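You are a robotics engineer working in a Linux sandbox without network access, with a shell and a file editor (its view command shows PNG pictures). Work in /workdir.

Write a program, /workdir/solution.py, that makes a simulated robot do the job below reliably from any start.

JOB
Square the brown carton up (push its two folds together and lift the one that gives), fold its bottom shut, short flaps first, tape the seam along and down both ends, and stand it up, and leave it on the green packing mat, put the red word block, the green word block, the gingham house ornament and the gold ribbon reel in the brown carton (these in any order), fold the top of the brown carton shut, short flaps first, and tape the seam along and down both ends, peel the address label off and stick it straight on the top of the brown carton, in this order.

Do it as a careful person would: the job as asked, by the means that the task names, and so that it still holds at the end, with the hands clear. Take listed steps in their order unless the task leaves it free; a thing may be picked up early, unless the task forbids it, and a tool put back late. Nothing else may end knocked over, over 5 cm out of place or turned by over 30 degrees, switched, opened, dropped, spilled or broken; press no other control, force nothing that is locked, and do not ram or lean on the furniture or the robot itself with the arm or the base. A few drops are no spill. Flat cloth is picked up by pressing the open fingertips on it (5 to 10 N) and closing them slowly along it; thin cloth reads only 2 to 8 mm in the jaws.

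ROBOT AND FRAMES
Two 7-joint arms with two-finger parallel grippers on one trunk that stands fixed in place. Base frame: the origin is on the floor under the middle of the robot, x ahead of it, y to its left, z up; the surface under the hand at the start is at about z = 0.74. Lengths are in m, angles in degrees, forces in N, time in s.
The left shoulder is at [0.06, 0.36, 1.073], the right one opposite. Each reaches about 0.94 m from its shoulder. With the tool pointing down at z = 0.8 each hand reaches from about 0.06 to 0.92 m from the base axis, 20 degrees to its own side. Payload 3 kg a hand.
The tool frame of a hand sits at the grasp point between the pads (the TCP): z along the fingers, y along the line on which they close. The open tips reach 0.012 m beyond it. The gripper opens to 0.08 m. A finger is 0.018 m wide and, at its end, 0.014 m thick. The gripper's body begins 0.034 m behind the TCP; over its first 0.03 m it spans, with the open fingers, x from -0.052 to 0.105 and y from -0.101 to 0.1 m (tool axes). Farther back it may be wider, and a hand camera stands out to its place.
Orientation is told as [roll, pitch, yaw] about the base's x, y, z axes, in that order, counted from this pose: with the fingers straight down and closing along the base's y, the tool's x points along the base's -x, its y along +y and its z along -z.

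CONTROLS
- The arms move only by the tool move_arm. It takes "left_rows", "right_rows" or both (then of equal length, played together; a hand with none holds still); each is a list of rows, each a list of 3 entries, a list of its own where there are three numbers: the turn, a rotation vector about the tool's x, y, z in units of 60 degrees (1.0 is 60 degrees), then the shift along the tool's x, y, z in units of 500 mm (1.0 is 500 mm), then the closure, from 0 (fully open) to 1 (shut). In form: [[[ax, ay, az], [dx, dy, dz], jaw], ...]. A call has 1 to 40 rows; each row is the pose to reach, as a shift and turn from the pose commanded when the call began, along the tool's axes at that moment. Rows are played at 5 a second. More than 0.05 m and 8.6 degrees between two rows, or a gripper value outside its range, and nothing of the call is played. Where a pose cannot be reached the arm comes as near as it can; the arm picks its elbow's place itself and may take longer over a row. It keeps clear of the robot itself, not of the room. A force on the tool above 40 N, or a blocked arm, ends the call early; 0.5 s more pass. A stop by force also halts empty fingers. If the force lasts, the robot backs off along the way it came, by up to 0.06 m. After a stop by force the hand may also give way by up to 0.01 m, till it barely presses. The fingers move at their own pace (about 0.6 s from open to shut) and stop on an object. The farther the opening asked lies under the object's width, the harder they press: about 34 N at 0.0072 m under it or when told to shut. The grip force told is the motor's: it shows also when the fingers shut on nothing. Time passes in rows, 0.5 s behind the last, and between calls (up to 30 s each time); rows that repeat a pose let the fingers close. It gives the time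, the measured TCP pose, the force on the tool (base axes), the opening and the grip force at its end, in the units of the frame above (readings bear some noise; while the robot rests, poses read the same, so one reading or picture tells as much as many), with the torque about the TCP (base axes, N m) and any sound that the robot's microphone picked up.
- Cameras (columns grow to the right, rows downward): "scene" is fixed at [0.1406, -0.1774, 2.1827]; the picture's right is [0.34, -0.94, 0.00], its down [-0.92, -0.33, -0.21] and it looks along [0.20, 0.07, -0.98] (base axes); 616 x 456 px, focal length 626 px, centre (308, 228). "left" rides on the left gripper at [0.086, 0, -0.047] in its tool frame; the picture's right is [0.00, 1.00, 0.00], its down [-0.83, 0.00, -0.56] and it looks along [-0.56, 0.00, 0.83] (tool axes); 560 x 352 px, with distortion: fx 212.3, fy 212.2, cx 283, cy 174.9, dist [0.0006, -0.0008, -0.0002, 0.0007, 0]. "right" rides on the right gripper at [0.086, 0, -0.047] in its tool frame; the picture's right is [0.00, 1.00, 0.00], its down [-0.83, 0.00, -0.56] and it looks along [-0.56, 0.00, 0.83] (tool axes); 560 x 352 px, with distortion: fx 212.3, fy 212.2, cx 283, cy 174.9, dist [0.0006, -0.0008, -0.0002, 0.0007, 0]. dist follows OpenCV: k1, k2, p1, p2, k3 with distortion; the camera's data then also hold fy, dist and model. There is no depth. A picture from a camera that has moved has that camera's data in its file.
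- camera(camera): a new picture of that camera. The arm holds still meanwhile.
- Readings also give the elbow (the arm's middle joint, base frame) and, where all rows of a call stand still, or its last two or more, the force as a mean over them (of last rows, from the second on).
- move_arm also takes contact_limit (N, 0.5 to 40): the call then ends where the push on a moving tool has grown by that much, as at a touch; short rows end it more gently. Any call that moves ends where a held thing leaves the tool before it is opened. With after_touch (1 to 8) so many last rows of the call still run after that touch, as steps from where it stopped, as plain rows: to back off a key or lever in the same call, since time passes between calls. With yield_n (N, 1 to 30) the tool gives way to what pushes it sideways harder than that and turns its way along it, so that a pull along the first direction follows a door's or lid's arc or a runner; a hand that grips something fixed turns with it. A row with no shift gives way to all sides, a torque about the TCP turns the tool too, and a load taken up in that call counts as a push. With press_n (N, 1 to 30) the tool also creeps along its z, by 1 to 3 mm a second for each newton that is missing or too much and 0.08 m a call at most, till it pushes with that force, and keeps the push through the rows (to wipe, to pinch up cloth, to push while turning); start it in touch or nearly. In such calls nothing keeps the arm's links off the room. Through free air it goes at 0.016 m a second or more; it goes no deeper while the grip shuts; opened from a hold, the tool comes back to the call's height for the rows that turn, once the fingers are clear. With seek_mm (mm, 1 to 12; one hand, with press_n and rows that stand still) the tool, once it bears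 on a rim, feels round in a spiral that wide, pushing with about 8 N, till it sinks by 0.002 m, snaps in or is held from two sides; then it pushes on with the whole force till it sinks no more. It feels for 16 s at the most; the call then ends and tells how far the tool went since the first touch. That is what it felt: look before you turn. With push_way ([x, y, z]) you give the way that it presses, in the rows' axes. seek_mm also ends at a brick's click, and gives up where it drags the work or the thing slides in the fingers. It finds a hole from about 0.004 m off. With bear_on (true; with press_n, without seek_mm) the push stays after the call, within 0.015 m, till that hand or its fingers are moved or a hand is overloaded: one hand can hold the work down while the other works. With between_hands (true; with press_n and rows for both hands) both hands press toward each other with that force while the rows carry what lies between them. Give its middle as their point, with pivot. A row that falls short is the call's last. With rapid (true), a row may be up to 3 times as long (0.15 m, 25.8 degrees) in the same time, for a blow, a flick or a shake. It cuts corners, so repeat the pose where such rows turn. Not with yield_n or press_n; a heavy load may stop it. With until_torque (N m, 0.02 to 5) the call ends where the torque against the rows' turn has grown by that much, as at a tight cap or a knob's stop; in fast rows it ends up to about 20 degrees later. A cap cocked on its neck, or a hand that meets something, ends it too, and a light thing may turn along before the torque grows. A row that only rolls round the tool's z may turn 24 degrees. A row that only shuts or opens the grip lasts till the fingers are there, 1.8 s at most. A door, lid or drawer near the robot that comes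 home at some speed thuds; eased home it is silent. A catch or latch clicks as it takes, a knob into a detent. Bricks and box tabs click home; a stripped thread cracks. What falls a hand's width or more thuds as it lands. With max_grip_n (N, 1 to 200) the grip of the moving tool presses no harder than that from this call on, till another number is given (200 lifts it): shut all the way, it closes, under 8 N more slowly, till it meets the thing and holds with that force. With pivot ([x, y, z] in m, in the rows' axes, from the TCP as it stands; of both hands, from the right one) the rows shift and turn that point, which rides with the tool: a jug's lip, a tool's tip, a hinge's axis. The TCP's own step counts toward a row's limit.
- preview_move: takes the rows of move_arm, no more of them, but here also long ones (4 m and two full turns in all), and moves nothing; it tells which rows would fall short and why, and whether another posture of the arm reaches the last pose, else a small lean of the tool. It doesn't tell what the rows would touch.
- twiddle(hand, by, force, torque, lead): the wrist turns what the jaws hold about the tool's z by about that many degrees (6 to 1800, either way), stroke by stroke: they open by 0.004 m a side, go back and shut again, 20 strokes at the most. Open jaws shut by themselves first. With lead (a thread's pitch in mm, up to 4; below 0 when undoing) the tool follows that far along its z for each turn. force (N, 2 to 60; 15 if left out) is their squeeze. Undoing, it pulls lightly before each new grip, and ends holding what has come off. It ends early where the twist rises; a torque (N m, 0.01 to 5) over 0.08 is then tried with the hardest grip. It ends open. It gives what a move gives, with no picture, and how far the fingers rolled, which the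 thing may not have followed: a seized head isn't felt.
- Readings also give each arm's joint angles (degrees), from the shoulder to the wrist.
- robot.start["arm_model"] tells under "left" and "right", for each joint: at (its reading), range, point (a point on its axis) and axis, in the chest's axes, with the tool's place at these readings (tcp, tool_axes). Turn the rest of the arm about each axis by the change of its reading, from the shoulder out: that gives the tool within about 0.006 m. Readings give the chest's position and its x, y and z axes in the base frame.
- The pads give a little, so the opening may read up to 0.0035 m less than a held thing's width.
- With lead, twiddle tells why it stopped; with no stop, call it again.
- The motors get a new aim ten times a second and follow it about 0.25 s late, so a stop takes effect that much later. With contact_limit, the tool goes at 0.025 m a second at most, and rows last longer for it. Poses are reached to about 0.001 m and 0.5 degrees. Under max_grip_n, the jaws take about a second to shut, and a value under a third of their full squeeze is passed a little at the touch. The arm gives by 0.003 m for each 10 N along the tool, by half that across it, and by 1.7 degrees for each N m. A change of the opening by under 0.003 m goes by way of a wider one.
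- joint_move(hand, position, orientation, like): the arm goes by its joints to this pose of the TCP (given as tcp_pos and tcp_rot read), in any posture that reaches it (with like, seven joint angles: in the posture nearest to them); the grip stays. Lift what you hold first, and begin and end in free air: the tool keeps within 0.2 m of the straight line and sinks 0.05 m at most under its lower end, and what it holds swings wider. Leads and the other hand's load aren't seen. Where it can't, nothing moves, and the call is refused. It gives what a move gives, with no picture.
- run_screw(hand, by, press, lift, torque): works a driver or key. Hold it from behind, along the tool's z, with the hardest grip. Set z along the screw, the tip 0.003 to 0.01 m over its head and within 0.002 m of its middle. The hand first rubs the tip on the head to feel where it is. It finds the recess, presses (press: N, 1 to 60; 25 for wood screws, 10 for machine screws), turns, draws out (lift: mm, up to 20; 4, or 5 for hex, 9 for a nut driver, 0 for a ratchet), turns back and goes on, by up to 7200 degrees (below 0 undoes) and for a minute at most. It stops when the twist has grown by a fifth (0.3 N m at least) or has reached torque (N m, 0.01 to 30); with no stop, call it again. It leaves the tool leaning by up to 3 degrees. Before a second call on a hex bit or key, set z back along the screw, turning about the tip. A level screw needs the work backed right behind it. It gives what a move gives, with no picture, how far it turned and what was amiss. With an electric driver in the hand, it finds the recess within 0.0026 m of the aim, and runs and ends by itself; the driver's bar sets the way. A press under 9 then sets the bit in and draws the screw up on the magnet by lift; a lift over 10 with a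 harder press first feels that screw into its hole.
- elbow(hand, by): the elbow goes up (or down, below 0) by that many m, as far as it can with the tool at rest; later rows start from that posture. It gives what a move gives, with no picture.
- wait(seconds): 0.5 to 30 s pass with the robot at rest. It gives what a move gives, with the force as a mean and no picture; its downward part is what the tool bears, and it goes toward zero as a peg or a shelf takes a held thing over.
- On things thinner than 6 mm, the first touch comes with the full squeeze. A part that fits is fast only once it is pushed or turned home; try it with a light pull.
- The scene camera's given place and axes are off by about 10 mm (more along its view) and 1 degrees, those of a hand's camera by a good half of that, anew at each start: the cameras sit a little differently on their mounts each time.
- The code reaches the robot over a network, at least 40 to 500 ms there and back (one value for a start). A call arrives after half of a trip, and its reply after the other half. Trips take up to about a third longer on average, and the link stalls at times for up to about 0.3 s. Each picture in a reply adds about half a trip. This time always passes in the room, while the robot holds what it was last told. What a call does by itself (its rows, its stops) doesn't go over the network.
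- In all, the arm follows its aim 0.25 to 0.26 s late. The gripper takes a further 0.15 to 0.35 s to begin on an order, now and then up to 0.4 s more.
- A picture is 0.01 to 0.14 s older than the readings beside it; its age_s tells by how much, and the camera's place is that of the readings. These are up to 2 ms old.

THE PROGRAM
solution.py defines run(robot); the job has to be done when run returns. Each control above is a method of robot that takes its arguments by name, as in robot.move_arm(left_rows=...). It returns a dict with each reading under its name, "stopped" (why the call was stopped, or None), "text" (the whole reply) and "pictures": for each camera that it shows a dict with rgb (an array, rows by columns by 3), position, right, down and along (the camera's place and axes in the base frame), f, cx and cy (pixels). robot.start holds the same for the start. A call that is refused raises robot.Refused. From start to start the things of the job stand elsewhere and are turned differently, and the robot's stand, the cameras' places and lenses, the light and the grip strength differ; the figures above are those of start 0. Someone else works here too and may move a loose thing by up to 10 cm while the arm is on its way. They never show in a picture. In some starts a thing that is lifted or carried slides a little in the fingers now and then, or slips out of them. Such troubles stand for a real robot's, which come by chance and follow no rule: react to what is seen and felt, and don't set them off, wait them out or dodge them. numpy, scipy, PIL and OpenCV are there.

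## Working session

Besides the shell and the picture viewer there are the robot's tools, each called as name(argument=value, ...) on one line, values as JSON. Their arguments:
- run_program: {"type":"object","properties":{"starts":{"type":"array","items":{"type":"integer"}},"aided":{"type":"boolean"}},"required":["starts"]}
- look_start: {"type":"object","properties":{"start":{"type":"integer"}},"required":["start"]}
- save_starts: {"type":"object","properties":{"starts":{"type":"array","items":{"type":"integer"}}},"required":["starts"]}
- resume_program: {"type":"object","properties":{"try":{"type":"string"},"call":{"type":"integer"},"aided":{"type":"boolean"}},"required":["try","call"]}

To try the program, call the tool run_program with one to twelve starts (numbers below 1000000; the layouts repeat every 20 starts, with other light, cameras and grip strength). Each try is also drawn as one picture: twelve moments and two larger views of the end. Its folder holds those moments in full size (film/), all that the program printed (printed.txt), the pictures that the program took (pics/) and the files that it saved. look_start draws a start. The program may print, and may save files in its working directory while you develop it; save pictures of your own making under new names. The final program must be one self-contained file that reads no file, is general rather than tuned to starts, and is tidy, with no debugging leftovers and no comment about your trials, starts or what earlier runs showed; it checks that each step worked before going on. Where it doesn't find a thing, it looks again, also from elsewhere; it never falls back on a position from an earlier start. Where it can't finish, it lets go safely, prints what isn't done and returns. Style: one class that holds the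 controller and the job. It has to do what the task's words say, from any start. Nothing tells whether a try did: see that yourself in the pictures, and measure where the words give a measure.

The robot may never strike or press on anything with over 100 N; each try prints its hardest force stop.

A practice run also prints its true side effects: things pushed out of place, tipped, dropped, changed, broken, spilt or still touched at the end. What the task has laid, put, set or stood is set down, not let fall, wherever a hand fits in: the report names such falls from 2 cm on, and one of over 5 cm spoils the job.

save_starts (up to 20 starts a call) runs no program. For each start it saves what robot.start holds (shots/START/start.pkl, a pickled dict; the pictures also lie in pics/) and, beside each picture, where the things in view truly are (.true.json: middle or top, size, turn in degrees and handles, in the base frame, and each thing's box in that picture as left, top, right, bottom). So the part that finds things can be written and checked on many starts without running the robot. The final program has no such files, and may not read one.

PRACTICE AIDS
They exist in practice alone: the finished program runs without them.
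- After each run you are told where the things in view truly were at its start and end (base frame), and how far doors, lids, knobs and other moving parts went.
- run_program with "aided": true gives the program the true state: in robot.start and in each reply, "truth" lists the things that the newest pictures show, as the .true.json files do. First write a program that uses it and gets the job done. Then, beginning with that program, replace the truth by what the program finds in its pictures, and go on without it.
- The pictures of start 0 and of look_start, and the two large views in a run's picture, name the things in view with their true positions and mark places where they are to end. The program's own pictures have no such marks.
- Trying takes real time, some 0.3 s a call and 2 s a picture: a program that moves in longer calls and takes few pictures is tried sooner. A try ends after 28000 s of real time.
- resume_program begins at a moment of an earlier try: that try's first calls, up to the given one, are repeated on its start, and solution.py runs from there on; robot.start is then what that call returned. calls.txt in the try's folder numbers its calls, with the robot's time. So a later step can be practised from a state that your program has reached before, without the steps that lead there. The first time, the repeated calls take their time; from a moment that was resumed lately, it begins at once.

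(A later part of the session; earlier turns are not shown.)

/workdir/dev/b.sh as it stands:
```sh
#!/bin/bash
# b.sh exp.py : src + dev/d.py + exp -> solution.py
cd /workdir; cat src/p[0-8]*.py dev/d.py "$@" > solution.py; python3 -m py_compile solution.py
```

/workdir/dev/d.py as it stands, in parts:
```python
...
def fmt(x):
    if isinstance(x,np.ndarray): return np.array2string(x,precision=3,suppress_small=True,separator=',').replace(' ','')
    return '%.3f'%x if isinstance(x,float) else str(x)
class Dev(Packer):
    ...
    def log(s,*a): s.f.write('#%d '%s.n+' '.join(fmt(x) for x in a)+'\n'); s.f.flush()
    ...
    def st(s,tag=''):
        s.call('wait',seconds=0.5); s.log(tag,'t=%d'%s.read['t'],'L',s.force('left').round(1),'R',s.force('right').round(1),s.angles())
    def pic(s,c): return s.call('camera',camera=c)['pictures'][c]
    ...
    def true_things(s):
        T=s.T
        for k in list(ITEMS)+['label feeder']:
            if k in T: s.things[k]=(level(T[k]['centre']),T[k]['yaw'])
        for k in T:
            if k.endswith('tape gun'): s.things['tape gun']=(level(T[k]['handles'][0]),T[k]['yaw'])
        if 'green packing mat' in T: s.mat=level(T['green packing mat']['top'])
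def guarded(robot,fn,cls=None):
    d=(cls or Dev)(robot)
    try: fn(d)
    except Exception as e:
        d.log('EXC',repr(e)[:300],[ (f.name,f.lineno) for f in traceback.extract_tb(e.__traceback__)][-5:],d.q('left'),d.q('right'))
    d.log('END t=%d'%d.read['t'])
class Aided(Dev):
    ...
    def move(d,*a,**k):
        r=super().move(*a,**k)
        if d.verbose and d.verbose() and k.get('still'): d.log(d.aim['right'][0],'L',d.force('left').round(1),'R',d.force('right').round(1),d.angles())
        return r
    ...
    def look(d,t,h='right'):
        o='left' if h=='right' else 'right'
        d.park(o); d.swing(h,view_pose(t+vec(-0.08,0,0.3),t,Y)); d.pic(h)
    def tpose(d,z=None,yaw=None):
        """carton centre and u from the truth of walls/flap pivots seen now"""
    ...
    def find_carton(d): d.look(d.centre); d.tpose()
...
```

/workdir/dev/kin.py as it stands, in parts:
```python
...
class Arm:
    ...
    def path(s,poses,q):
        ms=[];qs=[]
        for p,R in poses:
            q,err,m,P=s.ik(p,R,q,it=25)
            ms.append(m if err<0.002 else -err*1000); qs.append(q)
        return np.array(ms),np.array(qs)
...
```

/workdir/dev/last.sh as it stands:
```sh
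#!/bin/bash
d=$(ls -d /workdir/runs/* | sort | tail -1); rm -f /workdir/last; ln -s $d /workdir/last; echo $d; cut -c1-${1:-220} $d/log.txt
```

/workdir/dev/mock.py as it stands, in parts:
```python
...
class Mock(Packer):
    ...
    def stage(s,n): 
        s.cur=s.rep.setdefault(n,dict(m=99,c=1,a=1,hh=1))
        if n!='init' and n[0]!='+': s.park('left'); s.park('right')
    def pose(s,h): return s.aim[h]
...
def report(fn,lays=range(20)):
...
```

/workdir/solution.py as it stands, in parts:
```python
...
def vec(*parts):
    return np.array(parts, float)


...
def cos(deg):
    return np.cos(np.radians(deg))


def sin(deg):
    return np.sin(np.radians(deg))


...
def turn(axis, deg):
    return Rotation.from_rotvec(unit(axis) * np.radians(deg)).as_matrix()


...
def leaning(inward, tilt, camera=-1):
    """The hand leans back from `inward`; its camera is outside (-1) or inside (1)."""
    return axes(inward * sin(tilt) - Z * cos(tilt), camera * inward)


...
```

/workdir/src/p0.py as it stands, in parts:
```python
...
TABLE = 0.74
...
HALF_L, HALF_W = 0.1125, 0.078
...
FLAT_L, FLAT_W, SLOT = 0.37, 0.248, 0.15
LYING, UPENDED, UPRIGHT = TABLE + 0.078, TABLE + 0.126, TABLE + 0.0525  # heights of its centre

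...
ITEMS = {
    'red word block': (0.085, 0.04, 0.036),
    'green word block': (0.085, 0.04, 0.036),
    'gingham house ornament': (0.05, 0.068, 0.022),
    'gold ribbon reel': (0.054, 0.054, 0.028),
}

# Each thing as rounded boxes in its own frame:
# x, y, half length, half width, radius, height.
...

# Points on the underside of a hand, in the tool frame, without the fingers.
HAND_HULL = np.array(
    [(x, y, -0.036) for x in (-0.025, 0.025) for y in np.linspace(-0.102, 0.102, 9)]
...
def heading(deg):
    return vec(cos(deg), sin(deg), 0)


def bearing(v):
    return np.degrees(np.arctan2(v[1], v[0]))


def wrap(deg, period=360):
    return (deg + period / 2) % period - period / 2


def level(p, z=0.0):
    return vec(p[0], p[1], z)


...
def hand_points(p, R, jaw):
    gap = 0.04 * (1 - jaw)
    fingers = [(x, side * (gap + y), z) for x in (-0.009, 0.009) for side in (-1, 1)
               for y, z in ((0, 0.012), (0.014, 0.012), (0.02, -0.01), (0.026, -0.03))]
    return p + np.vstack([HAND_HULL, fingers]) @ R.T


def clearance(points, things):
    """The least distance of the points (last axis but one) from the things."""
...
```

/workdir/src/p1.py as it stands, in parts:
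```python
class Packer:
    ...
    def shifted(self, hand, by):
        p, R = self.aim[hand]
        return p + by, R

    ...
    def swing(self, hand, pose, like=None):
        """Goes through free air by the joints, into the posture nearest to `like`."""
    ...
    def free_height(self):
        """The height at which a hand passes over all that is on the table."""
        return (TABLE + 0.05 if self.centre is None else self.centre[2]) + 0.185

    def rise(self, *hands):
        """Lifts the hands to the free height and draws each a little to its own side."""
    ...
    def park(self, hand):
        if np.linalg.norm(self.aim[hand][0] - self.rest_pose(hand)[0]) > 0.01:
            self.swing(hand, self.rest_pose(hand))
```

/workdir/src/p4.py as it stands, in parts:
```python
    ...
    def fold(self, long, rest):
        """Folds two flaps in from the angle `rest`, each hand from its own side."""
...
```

View /workdir/view/a.png

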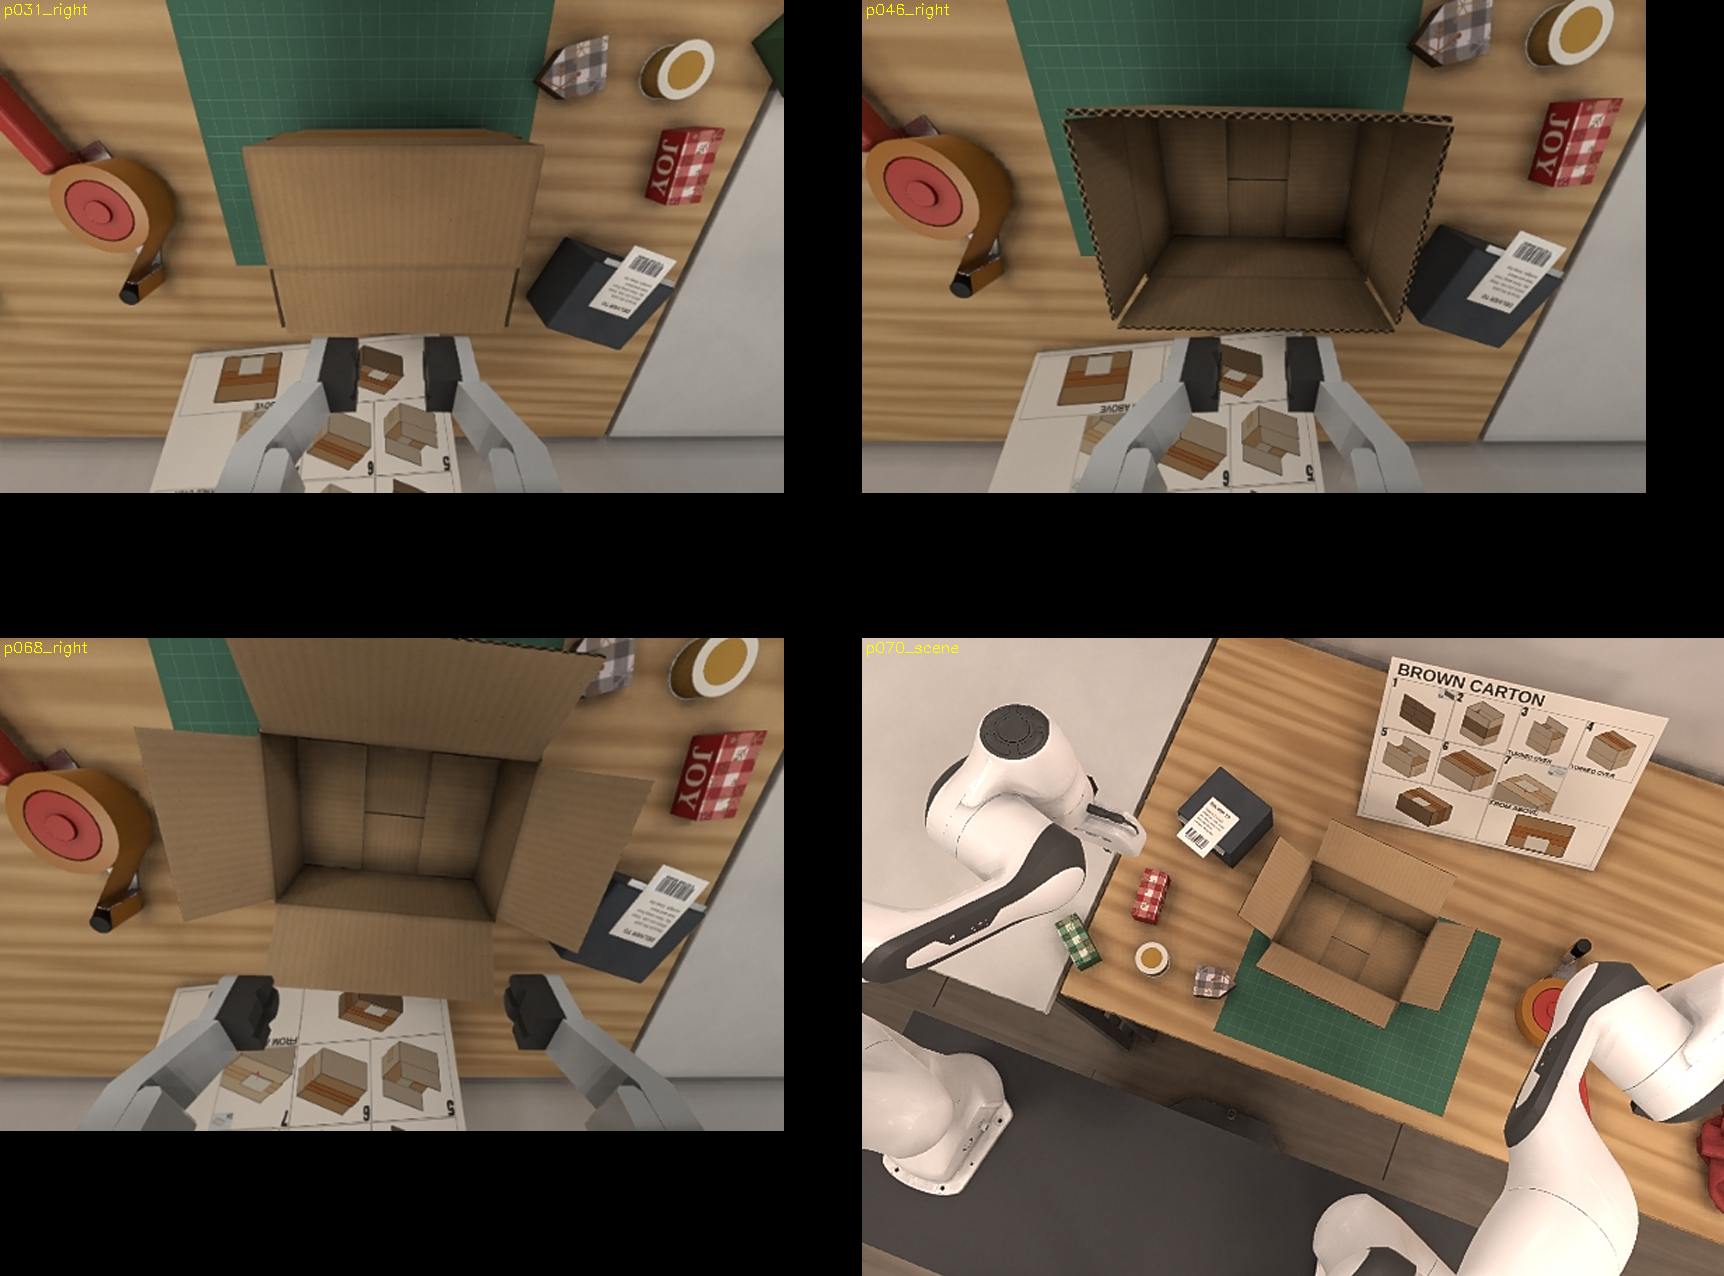

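```bash
cd /workdir && cat > dev/s1.py <<'E'
import sys; sys.path.insert(0,'/workdir')
from solution import *
from scipy.optimize import differential_evolution as de
def boxpts(x,y,z,n=(3,15,4)):
    return np.array([(a,b,c) for a in np.linspace(*x,n[0]) for b in np.linspace(*y,n[1]) for c in np.linspace(*z,n[2])])
BODY=np.vstack([boxpts((-.023,.023),(-.101,.101),(-.1,-.035),(3,41,9)),boxpts((-.052,-.028),(-.02,.02),(-.08,-.04),(4,3,5)),
  boxpts((.02,.07),(-.02,.02),(-.08,-.06),(8,3,2)),np.array([(x,y,z) for y in(-.02,0,.02) for x,z in[(.05+.053*k,-.06+.026*k) for k in np.linspace(0,1,8)]+[(.113,-.06),(.075,-.042)]])])
def fingers(g): return np.array([(x,s*(g+y),z) for x in(-.009,.009) for s in(-1,1) for y,z in((0,.012),(.007,.012),(.014,.012),(.017,0),(.02,-.01),(.026,-.03))])
FL=.7475
def dwall(a,z,wall,hz):
    # distance to wall (a=wall, z<hz) and flap going out at 46 deg; negative behind
    d1=wall-a; d2=(wall-a)*cos(46)+(z-hz)*sin(46)
    d=np.maximum(d1,d2); corner=(z>hz)&((a-wall)*sin(46)+(z-hz)*cos(46)<0)
    return np.where(corner,np.hypot(a-wall,z-hz),d)
def dbox(P,c,h):
    q=abs(P-c)-h; return np.linalg.norm(np.maximum(q,0),axis=1)+np.minimum(q.max(1),0)
def clear(x,half,up,others,det=False):
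    u,w,drop,roll,pitch,yaw,off=x   # u=X, w=Y ; camera toward +w
    R0=leaning(Y,pitch,1); T=turn(Z,yaw)@turn(Y,-roll)
    c=vec(u,w,FL+half[3]+half[2]+drop); R=T@R0; p=c+T@vec(0,off,up)
    H=p+np.vstack([BODY,fingers(half[0]+.003)])@R.T
    B=c+boxpts((-half[0],half[0]),(-half[1],half[1]),(-half[2],half[2]),(3,3,5))@T.T
    A=np.vstack([H,B])
    d=[dwall(abs(A[:,0]),A[:,2],.1095,.8395).min(),dwall(abs(A[:,1]),A[:,2],.075,.8435).min(),(B[:,2].min()-FL-half[3]+.001)*5+.004]
    for oc,oh in others: d+=[dbox(H,oc,oh).min(),dbox(B,oc,oh).min()]
    return np.round(np.array(d)*1000,1) if det else min(d)
blk=(.02,.0425,.018,0)
for up in(.016,.019):
  for dm in(.008,.013):
    r=de(lambda x:-clear(x,blk,up,[]),[(.022,.035),(-.02,.02),(0,dm),(0,35),(0,35),(-20,20),(-.015,.015)],seed=0,maxiter=40,popsize=12,tol=1e-4)
    print(up,dm,'first',r.x.round(3),clear(r.x,blk,up,[],1))
    o=[(vec(-r.x[0],0,FL+.018),vec(.02,.0425,.018))]
    r=de(lambda x:-clear(x,blk,up,o),[(.02,.04),(-.02,.02),(0,dm),(0,35),(0,35),(-20,20),(-.015,.015)],seed=0,maxiter=40,popsize=12,tol=1e-4)
    print('   second',r.x.round(3),clear(r.x,blk,up,o,1))
E
OMP_NUM_THREADS=1 python3 dev/s1.py
```

```text
0.016 0.008 first [2.9000e-02 1.8000e-02 8.0000e-03 2.6516e+01 3.4249e+01 9.3950e+00
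 7.0000e-03] [ 5.3  5.2 13.8]
   second [ 3.7000e-02 -2.0000e-03  8.0000e-03  1.7623e+01  3.0459e+01 -1.9954e+01
  9.0000e-03] [ 1.3  0.9 21.3  0.9  8.9]
0.016 0.013 first [3.4000e-02 1.5000e-02 1.2000e-02 2.6225e+01 3.4880e+01 3.8790e+00
 8.0000e-03] [ 6.   6.6 35.2]
   second [ 2.9000e-02  2.0000e-03  1.3000e-02  1.3273e+01  2.9784e+01 -1.9947e+01
  1.0000e-02] [ 4.6  4.5 53.4  4.8  8.4]
0.019 0.008 first [3.4000e-02 1.5000e-02 8.0000e-03 2.7194e+01 3.5000e+01 9.1390e+00
 1.2000e-02] [ 6.7  6.6 13.2]
   second [ 3.0000e-02  5.0000e-03  8.0000e-03  1.2624e+01  3.0028e+01 -1.8904e+01
  7.0000e-03] [ 3.2  4.  29.3  3.2  8. ]
0.019 0.013 first [3.4000e-02 1.6000e-02 1.3000e-02 2.5942e+01 3.3484e+01 9.9930e+00
 1.3000e-02] [ 8.6  8.1 39.2]
   second [ 3.2000e-02  6.0000e-03  1.3000e-02  1.5255e+01  2.9559e+01 -1.9935e+01
  4.0000e-03] [ 5.7  5.  50.9  5.1 11.3]
```

```bash
cd /workdir && cat > dev/s2.py <<'E'
exec(open('/workdir/dev/s1.py').read().split('def clear')[0])
def clear(x,half,up,others,det=False,zone=.056):
    u,w,drop,roll,pitch,yaw,off=x   # u=X, w=Y ; camera toward +w
    R0=leaning(Y,pitch,1); T=turn(Z,yaw)@turn(Y,-roll)
    c=vec(u,w,FL+half[3]+half[2]+drop); R=T@R0; p=c+T@vec(0,off,up)
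    H=p+np.vstack([BODY,fingers(half[0]+.003)])@R.T
    B=c+boxpts((-half[0],half[0]),(-half[1],half[1]),(-half[2],half[2]),(3,3,5))@T.T
    A=np.vstack([H,B]); ul=u+.012*sin(roll)
    d=[dwall(abs(A[:,0]),A[:,2],.1095,.8395).min(),dwall(abs(A[:,1]),A[:,2],.075,.8435).min(),(B[:,2].min()-FL-half[3]+.001)*5+.004,zone+.006-abs(ul)-half[0]*cos(yaw)-half[1]*abs(sin(yaw))]
    for oc,oh,oy in others: Q=turn(Z,oy); d+=[dbox((H-oc)@Q,0,oh).min(),dbox((B-oc)@Q,0,oh).min()]
    return (np.round(np.array(d)*1000,1) if det else min(d)),ul
blk=(.02,.0425,.018,0)
def both(x,up,det=False):
    a,ul=clear(x[:7],blk,up,[],det); b,_=clear(x[7:],blk,up,[(vec(-ul,x[1],FL+.018),vec(.02,.0425,.018),-x[5])],det)
    return (a,b) if det else -min(a,b)
def job(a):
    up,dm,pm=a
    B=[(.015,.04),(-.005,.005),(0.006,dm),(0,25),(0,pm),(-20,20),(-.012,.012)]
    r=de(both,B*2,args=(up,),seed=0,maxiter=90,popsize=8,tol=1e-4,polish=False)
    print(a,fmt(r.x[:7]),fmt(r.x[7:]),*both(r.x,up,1),flush=True)
import multiprocessing as mp
with mp.Pool(2) as p: p.map(job,[(.018,.014,30),(.018,.014,20),(.019,.016,25),(.018,.010,30)])
for name,half,up,w in(('reel',(.027,.027,.014,.036),.012,.033),('house',(.025,.034,.011,.036),.009,.033)):
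    for pitch in(15,20,25,30):
        print(name,pitch,[clear((0,w,dr,0,pitch,0,0),half,up,[],1)[0][:2] for dr in(.002,.006)])
E
OMP_NUM_THREADS=1 python3 dev/s2.py
```

```text
(0.018, 0.014, 20) [0.029,0.003,0.014,16.332,19.488,3.111,-0.] [0.029,0.003,0.014,16.197,18.487,7.985,-0.001] [ 2.5  0.6 52.5  7. ] [ 1.6  1.2 53.2  3.9  1.6 12.2]
(0.018, 0.014, 30) [0.033,0.003,0.013,19.701,26.775,-1.127,0.007] [0.028,0.001,0.013,17.575,27.082,-8.284,0.008] [ 3.2  3.3 45.4  3.7] [ 4.9  2.9 46.8  4.6  3.5 15.3]
(0.019, 0.016, 25) [0.03,0.003,0.015,15.48,23.007,-3.942,0.003] [0.026,-0.001,0.016,13.378,23.12,-8.161,0.007] [ 3.6  3.5 61.1  6.2] [ 4.   3.5 67.1  6.9  3.5  9.5]
(0.018, 0.01, 30) [0.034,-0.,0.009,21.911,28.531,-1.068,0.012] [0.025,0.,0.009,10.542,24.427,-15.293,0.004] [ 3.5  2.  25.2  3. ] [ 2.   1.9 38.8  3.9  2.1 11. ]
reel 15 [array([  8.5, -14. ]), array([  9.3, -11.2])]
reel 20 [array([ 8.5, -4.7]), array([ 8.6, -1.8])]
reel 25 [array([8.5, 4.8]), array([8.5, 7.6])]
reel 30 [array([ 8.5, 14.2]), array([ 8.5, 15. ])]
house 15 [array([  8.5, -18.4]), array([  8.5, -15.5])]
house 20 [array([ 8.5, -9. ]), array([ 8.5, -6.1])]
house 25 [array([8.5, 0.5]), array([8.5, 3.3])]
house 30 [array([8.5, 8. ]), array([8.5, 8. ])]
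```

```bash
cd /workdir && python3 - <<'E'
s=open('src/p0.py').read()
s=s.replace('''# Each thing as rounded''','''# Where each goes in the carton. The hand comes with its camera toward the robot (180) or away (0);
# seen so: along, across and height of the underside over the floor, then the roll and yaw of the thing.
SLOTS = {
    'red word block': (180, -0.031, 0.004, 0.013, -19, 0),
    'green word block': (180, 0.028, 0.002, 0.013, 17, -8),
    'gold ribbon reel': (0, 0.0, 0.03, 0.039, 0, 0),
    'gingham house ornament': (180, 0.0, 0.035, 0.04, 0, 0),
}

# Each thing as rounded''')
s=s.replace('''
# Points on the underside''','''SHAPES['open carton'] = [(0, 0, HALF_L + 0.055, HALF_W, 0, 0.153), (0, 0, HALF_L, HALF_W + 0.055, 0, 0.157)]

# Points on the underside''')
s=s.replace("LYING, UPENDED","FLOOR = TABLE + 0.0075\nLYING, UPENDED")
s=s.replace("'gingham house ornament': (0.05, 0.068, 0.022)","'gingham house ornament': (0.068, 0.05, 0.022)")
open('src/p0.py','w').write(s)
s=open('dev/d.py').read()
s=s.replace("s.things[k]=(level(T[k]['centre']),T[k]['yaw'])","s.things[k]=(level(T[k]['centre']),T[k]['yaw']+90*('house' in k))")
s+='''    def find_item(d,name):
        d.look(level(d.things[name][0],TABLE),'left'); t=d.T[name]; d.things[name]=(level(t['centre']),t['yaw']+90*('house' in name))
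'''
open('dev/d.py','w').write(s)
E
cat > src/p6.py <<'E'

    # --------------------------------------------------------------- packing

    @staticmethod
    def item_pose(name, middle, T, gap):
        """The left hand's pose on a thing whose axes T run across it, along it and up."""
        length, width, height = ITEMS[name]
        grasp = vec(0, 0.008 * (length > 0.08), height / 2 - 0.001)
        return middle + T @ grasp, T @ leaning(Y, 30, camera=1), max(1 - (width + 2 * gap) / 0.08, 0)

    def item_grasp(self, name):
        """The axes in which the thing is best picked up, and the room that the hand has then."""
        place, yaw = self.things[name]
        others = {other: thing for other, thing in self.things.items() if other != name}
        others['open carton'] = self.centre, bearing(self.u)
        azimuth = bearing(place - vec(0.06, 0.36, 0))
        options = []
        for side in np.arange(0, 360, 15 if 'reel' in name else 180):
            T = turn(Z, yaw + side - 90)
            wrist = wrap(yaw + side + 180 - azimuth + 45) - 45
            room = clearance(hand_points(*self.item_pose(name, level(place, TABLE + ITEMS[name][2] / 2), T, 0.008)),
                             others)
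            reach = np.linalg.norm(place - 0.1 * T[:, 1] - vec(0.06, 0.36, 0))
            cost = (0.00002 * abs(wrist + 45) + 0.002 * max(abs(wrist + 45) - 150, 0) + 0.3 * max(0.25 - reach, 0)
                    - min(room, 0.012))
            options.append((cost, T, room))
        return min(options, key=lambda option: option[0])[1:]

    def pick(self, name):
        T, _ = self.item_grasp(name)
        p, R, jaw = self.item_pose(name, level(self.things[name][0], TABLE + ITEMS[name][2] / 2), T, 0.01)
        self.swing('left', (level(p, self.free_height()), R))
        self.move(left=(p + 0.035 * Z, R, jaw), speed=0.15)
        self.move(left=(p, R), speed=0.06)
        self.grip('left', 1.0, max_grip_n=200)
        self.move(left=(p + 0.015 * Z, R), speed=0.04)
        self.move(left=(level(p, self.free_height()), R), speed=0.12)

    def put_in(self, name):
        facing, along, across, up, roll, yaw = SLOTS[name]
        F = turn(Z, bearing(self.u) + facing)
        middle = level(self.centre, FLOOR) + F @ vec(along, across, up + ITEMS[name][2] / 2)
        p, R, jaw = self.item_pose(name, middle, F @ turn(Z, yaw) @ turn(Y, -roll), 0.007)
        self.swing('left', (level(p, self.free_height()), R))
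        self.move(left=(p + 0.05 * Z, R), speed=0.1)
        self.move(left=(p, R), speed=0.025, contact_limit=4)
        self.grip('left', jaw)
        self.move(left=self.shifted('left', 0.03 * Z), speed=0.04)
        self.rise('left')
        del self.things[name]
E
cat > dev/m3.py <<'E'
from mock import *
class M2(Mock):
    def grip(s,h,j,**k): s.jaw[h]=j; return 0.02
def one(l):
    d=M2(l); d.u=heading(-90); d.centre=vec(max(.5,d.mat[0]),max(d.mat[1]-.03,-.21),UPRIGHT); out=[]
    for k in SLOTS:
        if k not in d.things: continue
        d.skip=(k,); out.append('%s %d'%(k.split()[0],d.item_grasp(k)[1]*1000)); d.stage('+pick'+k[:3]); d.pick(k); d.stage('+put'+k[:3]); d.put_in(k)
    print(l,out)
    return d.rep
import mock; mock.one=one
report(None)
E
cat > dev/x3.py <<'E'
def job(d):
    d.mat=vec(0.466,-0.185,0); d.u=heading(-96); d.centre=vec(0.523,-0.149,UPRIGHT); d.park('left'); d.park('right'); d.pic('scene'); d.true_things(); d.find_carton(); d.park('right')
    g=d.grip
    def grip(h,j,**k):
        d.st('pre'); d.log(d.pose('left')[0],d.read['left_grip_width']); r=g(h,j,**k); d.log('grip',r); return r
    d.grip=grip
    for k in SLOTS:
        d.find_item(k); d.log(k,d.item_grasp(k)[1]); d.pick(k); d.put_in(k); d.look(d.centre,'left'); d.tpose(); t=d.T[k]; c=vec(*t['centre'])-d.centre; d.log(k,vec(c@d.u,c@np.cross(Z,d.u),c[2]),t['yaw']-bearing(d.u),t['tilt'])
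    d.grip=g; d.st('PACKED')
    d.fold(False,-48); d.st('shorts'); d.find_carton()
def run(robot): guarded(robot,job,Aided)
E
dev/b.sh dev/x3.py; cd dev;  OMP_NUM_THREADS=1 python3 m3.py
```

```text
0 ['red 17', 'green 28', 'gold 13', 'gingham 3']
1 ['red 46', 'green 25', 'gold 38', 'gingham 0']
2 ['red 24', 'green 29', 'gold 13', 'gingham 26']
6 ['red 10', 'green 56', 'gold 13', 'gingham 27']
7 ['red 31', 'green 34', 'gold 28', 'gingham 0']
8 ['red 21', 'green 41', 'gold 23', 'gingham 27']
12 ['red 50', 'green 19', 'gold 15', 'gingham 46']
13 ['red 47', 'green 2', 'gold 65', 'gingham 15']
14 ['red 17', 'green 2', 'gold 38', 'gingham 22']
15 ['red 17', 'green 25', 'gold 9', 'gingham 8']
16 ['red 0', 'green 56', 'gold 13', 'gingham 18']
17 ['red 25', 'green 46', 'gold 32', 'gingham 41']
3 ['red 8', 'green 25', 'gold 15', 'gingham 8']
4 ['red 31', 'green 50', 'gold 30', 'gingham 18']
5 ['red 17', 'green 32', 'gold 48', 'gingham 32']
9 ['red 0', 'green 31', 'gold 29', 'gingham 174']
10 ['red 36', 'green 47', 'gold 13', 'gingham 7']
11 ['red 5', 'green 55', 'gold 22', 'gingham 0']
18 ['red 20', 'green 24', 'gold 20', 'gingham 0']
19 ['red 88', 'green 17', 'gold 55', 'gingham 154']
+pickred joint 2:12 14:19 11:20 l[41, -24, -1, 162, -49, 36, -81] | clr 11:3l:block 5:16l:ornament 3:17l:ornament | arm 16:370 | hand 9:363
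+putred  joint 4:-1580 10:-1580 11:-1580 l[164, 15, 164, 174, 162, 26, -50] | clr 0:39l:table 1:39l:table 2:39l:table | arm 5:357 | hand 5:136
+pickgre joint 5:0 0:2 14:3 l[25, -32, -1, 174, -41, 50, -54] | clr 13:2l:feeder 14:3l:feeder 19:17l:reel | arm 16:452 | hand 19:451
+putgre  joint 4:-1401 10:-1401 11:-1401 l[70, 99, 164, 174, 117, 164, 0] | clr 0:43l:table 1:43l:table 2:43l:table | arm 4:258 | hand 5:145
+pickgol joint 18:14 15:16 14:16 l[20, -19, 2, 160, -51, 20, -101] | clr 15:9l:ornament 0:14l:ornament 2:14l:ornament | arm 5:497 | hand 19:455
+putgol  joint 4:44 10:44 11:44 l[58, 55, -12, 80, -29, 30, -104] | clr 9:54l:gun 0:82l:table 1:82l:table | arm 0:278 | hand 5:135
+pickgin joint 15:-185 3:8 10:16 l[164, -39, -148, 151, 13, -33, -209] | clr 18:0l:feeder 15:8l:feeder 13:15l:feeder | arm 0:401 | hand 11:338
+putgin  joint 4:-1375 10:-1375 11:-1375 l[93, 99, 164, 174, 112, 155, -5] | clr 9:49l:gun 0:77l:table 1:77l:table | arm 5:325 | hand 5:133
```

resume_program(try="044_start0", call=349, aided=true)

```text
start 0: the program ran to its end; ended at 937 s after 89 calls; force stops 0; side effects: order house was dropped, not set down; gingham house ornament was let fall 7 cm into its place; picture: runs/045_start0/film.png
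truly, at the start (base frame, m): green packing mat top [0.466, -0.185, 0.74], turned -90.0 degrees; red word block middle [0.48, 0.197, 0.758], turned 6.0 degrees; brown carton inside top [0.416, -0.161, 0.818], turned -80.0 degrees; green word block middle [0.363, 0.28, 0.758], turned -130.0 degrees; gingham house ornament middle [0.381, 0.039, 0.751], turned -166.0 degrees; gold ribbon reel middle [0.38, 0.152, 0.754], turned 53.0 degrees; address label middle [0.611, 0.14, 0.815], turned -110.0 degrees; label feeder middle [0.647, 0.127, 0.777], turned -110.0 degrees; brown carton back top flap middle [0.574, -0.286, 0.751], turned to 0.0 degrees (shut 90.0, open 0.0); brown carton back wall middle [0.486, -0.301, 0.751], turned to 178.0 degrees (shut 90.0, open 0.0); red tape gun middle [0.491, -0.519, 0.769], turned 24.0 degrees; brown carton back bottom flap middle [0.399, -0.316, 0.751], turned to 0.0 degrees (shut 90.0, open 0.0); brown carton front top flap middle [0.548, -0.138, 0.742], turned to 0.0 degrees (shut 90.0, open 0.0); carton leaflet middle [0.868, -0.276, 0.873], turned -83.0 degrees; brown carton left top flap middle [0.538, -0.104, 0.748], turned to 0.0 degrees (shut 90.0, open 0.0); brown carton left wall middle [0.454, -0.119, 0.748], turned to 2.0 degrees (shut 90.0, open 0.0)
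truly, at the end (base frame, m): brown carton middle [0.604, -0.187, 0.792], turned -86.0 degrees; green packing mat top [0.466, -0.185, 0.74], turned -90.0 degrees; red word block middle [0.525, -0.234, 0.765], turned 4.0 degrees; brown carton inside top [0.528, -0.192, 0.748], turned -86.0 degrees; green word block middle [0.525, -0.162, 0.765], turned -1.0 degrees; gingham house ornament middle [0.48, -0.097, 0.772], turned -84.0 degrees; gold ribbon reel middle [0.557, -0.194, 0.796], turned -41.0 degrees; address label middle [0.611, 0.14, 0.815], turned -110.0 degrees; brown carton back top flap middle [0.423, -0.2, 0.869], turned to -47.9 degrees (shut 90.0, open 0.0); brown carton front top flap middle [0.632, -0.185, 0.869], turned to -46.3 degrees (shut 90.0, open 0.0); brown carton left top flap middle [0.523, -0.119, 0.84], turned to 88.8 degrees (shut 90.0, open 0.0); brown carton right top flap middle [0.533, -0.266, 0.845], turned to 81.2 degrees (shut 90.0, open 0.0); brown carton back wall middle [0.451, -0.198, 0.792], turned to 90.3 degrees (shut 90.0, open 0.0); brown carton left wall middle [0.52, -0.081, 0.792], turned to 89.7 degrees (shut 90.0, open 0.0); brown carton right wall middle [0.535, -0.304, 0.792], turned to 89.7 degrees (shut 90.0, open 0.0); brown carton back bottom flap middle [0.489, -0.195, 0.742], turned to 90.0 degrees (shut 90.0, open 0.0)
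truly, parts that move: brown carton back top flap turns from 90 (shut) to 0 (open) degrees: 0 at the start, -85.3 to 1.4 on the way, -47.9 at the end; brown carton back wall turns from 90 (shut) to 0 (open) degrees: 178 at the start, 90.2 to 178 on the way, 90.3 at the end; brown carton back bottom flap turns from 90 (shut) to 0 (open) degrees: 0 at the start, 0 to 90.5 on the way, 90 at the end; brown carton front top flap turns from 90 (shut) to 0 (open) degrees: 0 at the start, -82.9 to 0.8 on the way, -46.3 at the end; brown carton left top flap turns from 90 (shut) to 0 (open) degrees: 0 at the start, -104.5 to 148.6 on the way, 88.8 at the end; brown carton left wall turns from 90 (shut) to 0 (open) degrees: 2 at the start, 2 to 89.8 on the way, 89.7 at the end; brown carton front bottom flap turns from 90 (shut) to 0 (open) degrees: 90.5 at the start, 90.1 to 90.5 on the way, 90.1 at the end; brown carton left bottom flap turns from 90 (shut) to 0 (open) degrees: 92.5 at the start, 89.8 to 92.5 on the way, 89.8 at the end
```

```bash
cd /workdir; dev/last.sh 200; ls last | grep png | tr '\n' ' '
```

```text
/workdir/runs/045_start0
#3 true [0.523,-0.149,0.792] -95.768 off [0.223,0.462,0.] spread 1.1 bbf=90 btf=-47 bw=90 ftf=-46 ltf=-48 lw=89 rtf=-48 rw=89
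#6 red word block 0.018
#10 pre t=771 L [-0.1,-0.,-0.1] R [0.1,0.2,-0.1] bbf=90 bw=90 lbf=90 ltf=-48 lw=89 rtf=-48
#10 [0.473,0.196,0.775] 0.060
#11 grip 0.040
#17 pre t=785 L [-0.1,-0.1,-0.5] R [-0.,0.3,0.1] bbf=90 btf=-47 bw=90 fbf=90 lbf=90 rbf=90 rtf=-48 rw=89
#17 [0.51,-0.173,0.794] 0.040
#18 grip 0.053
#22 true [0.523,-0.149,0.792] -95.768 off [0.,0.,0.] spread 1.1 bbf=90 btf=-47 bw=90 ftf=-46 ltf=-48 lw=89 rtf=-48 rw=89
#22 red word block [0.041,-0.004,-0.027] 89.768 0
#24 green word block 0.029
#28 pre t=805 L [-0.,-0.1,0.3] R [-0.,0.,0.2] bw=90 lbf=90 ltf=-48 lw=89 rtf=-48 rw=89
#28 [0.368,0.286,0.775] 0.059
#29 grip 0.040
#35 pre t=822 L [-0.,0.2,-0.6] R [0.1,0.2,-0.2] bbf=90 btf=-47 bw=90 fbf=90 lbf=90 ltf=-48 lw=89 rbf=90
#35 [0.515,-0.122,0.795] 0.040
#36 grip 0.054
#40 true [0.523,-0.149,0.792] -95.768 off [0.,0.,0.] spread 1.1 bbf=90 btf=-47 bw=90 ftf=-46 ltf=-48 lw=89 rtf=-48 rw=89
#40 green word block [-0.037,-0.001,-0.027] 82.768 0
#42 gold ribbon reel 0.014
#46 pre t=841 L [-0.,-0.,0.2] R [0.1,0.,0.2] bbf=90 btf=-47 bw=90 lbf=90 ltf=-48 lw=89
#46 [0.379,0.151,0.768] 0.073
#47 grip 0.052
#53 pre t=857 L [-0.1,0.2,-0.4] R [-0.,-0.1,-0.3] bbf=90 bw=90 fbf=90 ftf=-46 lbf=90 lw=89 rbf=90 rw=89
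#53 [0.553,-0.152,0.814] 0.052
#54 grip 0.068
#58 true [0.523,-0.149,0.792] -95.768 off [0.,0.,0.] spread 1.1 bbf=90 btf=-47 bw=90 ftf=-46 ltf=-48 lw=89 rtf=-48 rw=89
#58 gold ribbon reel [0.,0.031,0.005] 44.768 0
#60 gingham house ornament 0.000
#64 pre t=879 L [-0.8,0.5,1.7] R [-0.1,0.,-0.4] bbf=90 btf=-47 bw=90 fbf=90 lbf=90 ltf=-102 lw=89
#64 [0.381,0.039,0.761] 0.069
#65 grip 0.050
#71 pre t=893 L [0.,0.,-0.4] R [-0.2,0.3,0.] bbf=90 btf=-47 bw=90 fbf=90 ftf=-45 lbf=89 ltf=-58 lw=89
#71 [0.489,-0.144,0.86] 0.050
#72 grip 0.064
#76 true [0.527,-0.186,0.792] -85.996 off [4.135,-37.908,0.] spread 1.4 btf=-47 bw=90 ftf=-45 lbf=89 ltf=-58 lw=89 rtf=-48 rw=89
#76 gingham house ornament [-0.093,-0.04,-0.02] 5.996 90
#77 PACKED t=901 L [0.1,0.1,0.] R [-0.2,-0.1,0.2] btf=-47 bw=90 ftf=-45 lbf=89 ltf=-58 lw=89 rtf=-48 rw=89
#86 shorts t=930 L [-0.2,0.,0.2] R [-0.,-0.2,0.] btf=-47 bw=90 ftf=-46 ltf=88 lw=89 rbf=89 rtf=81 rw=89
#89 true [0.527,-0.193,0.792] -85.996 off [0.105,-6.086,0.] spread 0.6 bbf=90 btf=-47 bw=90 ftf=-46 ltf=88 lw=89 rtf=81 rw=89
#89 END t=936
film.png p001_scene.png p003_right.png p006_left.png p022_left.png p024_left.png p040_left.png p042_left.png p058_left.png p060_left.png p076_left.png p089_right.png 
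```

```bash
cd /workdir
python3 - <<'E'
s=open('dev/s2.py').read()
s=s.replace("ul=u+.012*sin(roll)","ul=u+.031*sin(roll)").replace("zone=.056","zone=.054").split("with mp.Pool")[0]
s+="""with mp.Pool(2) as p: p.map(job,[(.017,.014,30),(.017,.015,32)])
for x in([.031,.004,.013,19,30,0,.008,.028,.002,.013,17,30,-8,.008],[.026,.004,.014,16,30,0,.008,.024,.002,.014,14,30,-5,.008],[.024,.002,.014,15,30,0,.008,.024,.002,.014,13,30,0,.008]): print(x,both(np.array(x),.017,1))
for pitch in(10,15,20,25): print(pitch,clear((0,0,.003,0,pitch,0,0),(.025,.034,.011,.036),.01,[],1)[0][:2])
"""
open('dev/s2.py','w').write(s)
E
OMP_NUM_THREADS=1 python3 dev/s2.py; dev/m 2 1.2 p058_left.png p060_left.png p076_left.png p089_right.png
```

```text
(0.017, 0.014, 30) [0.026,0.004,0.013,17.497,27.669,-1.074,0.008] [0.021,0.003,0.014,7.591,25.8,-17.11,0.006] [ 2.9  4.3 50.1  3.6] [ 2.2  4.3 64.6  3.6  2.1  3.5]
(0.017, 0.015, 32) [0.026,0.002,0.015,20.477,26.894,0.026,0.011] [0.022,0.003,0.015,9.656,24.984,-14.123,0.006] [ 5.5  2.8 53.2  2.9] [ 4.3  3.7 66.6  2.8  2.9  8.7]
[0.031, 0.004, 0.013, 19, 30, 0, 0.008, 0.028, 0.002, 0.013, 17, 30, -8, 0.008] (array([ 0.4,  2. , 46.3, -1.1]), array([ 2.2,  0.5, 48.7, -2.8,  3.1, 20.1]))
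[0.026, 0.004, 0.014, 16, 30, 0, 0.008, 0.024, 0.002, 0.014, 14, 30, -5, 0.008] (array([-1. ,  2. , 54.9,  5.5]), array([-0.9, -0.2, 57.5,  4.9, -1.5, 13.3]))
[0.024, 0.002, 0.014, 15, 30, 0, 0.008, 0.024, 0.002, 0.014, 13, 30, 0, 0.008] (array([-1.4, -0. , 56.2,  8. ]), array([-4.9, -0. , 58.8,  9. , -1.5, 14.5]))
10 [ 8.5 -3.2]
15 [8.5 6. ]
20 [8.5 6.2]
25 [8.5 2.5]
```

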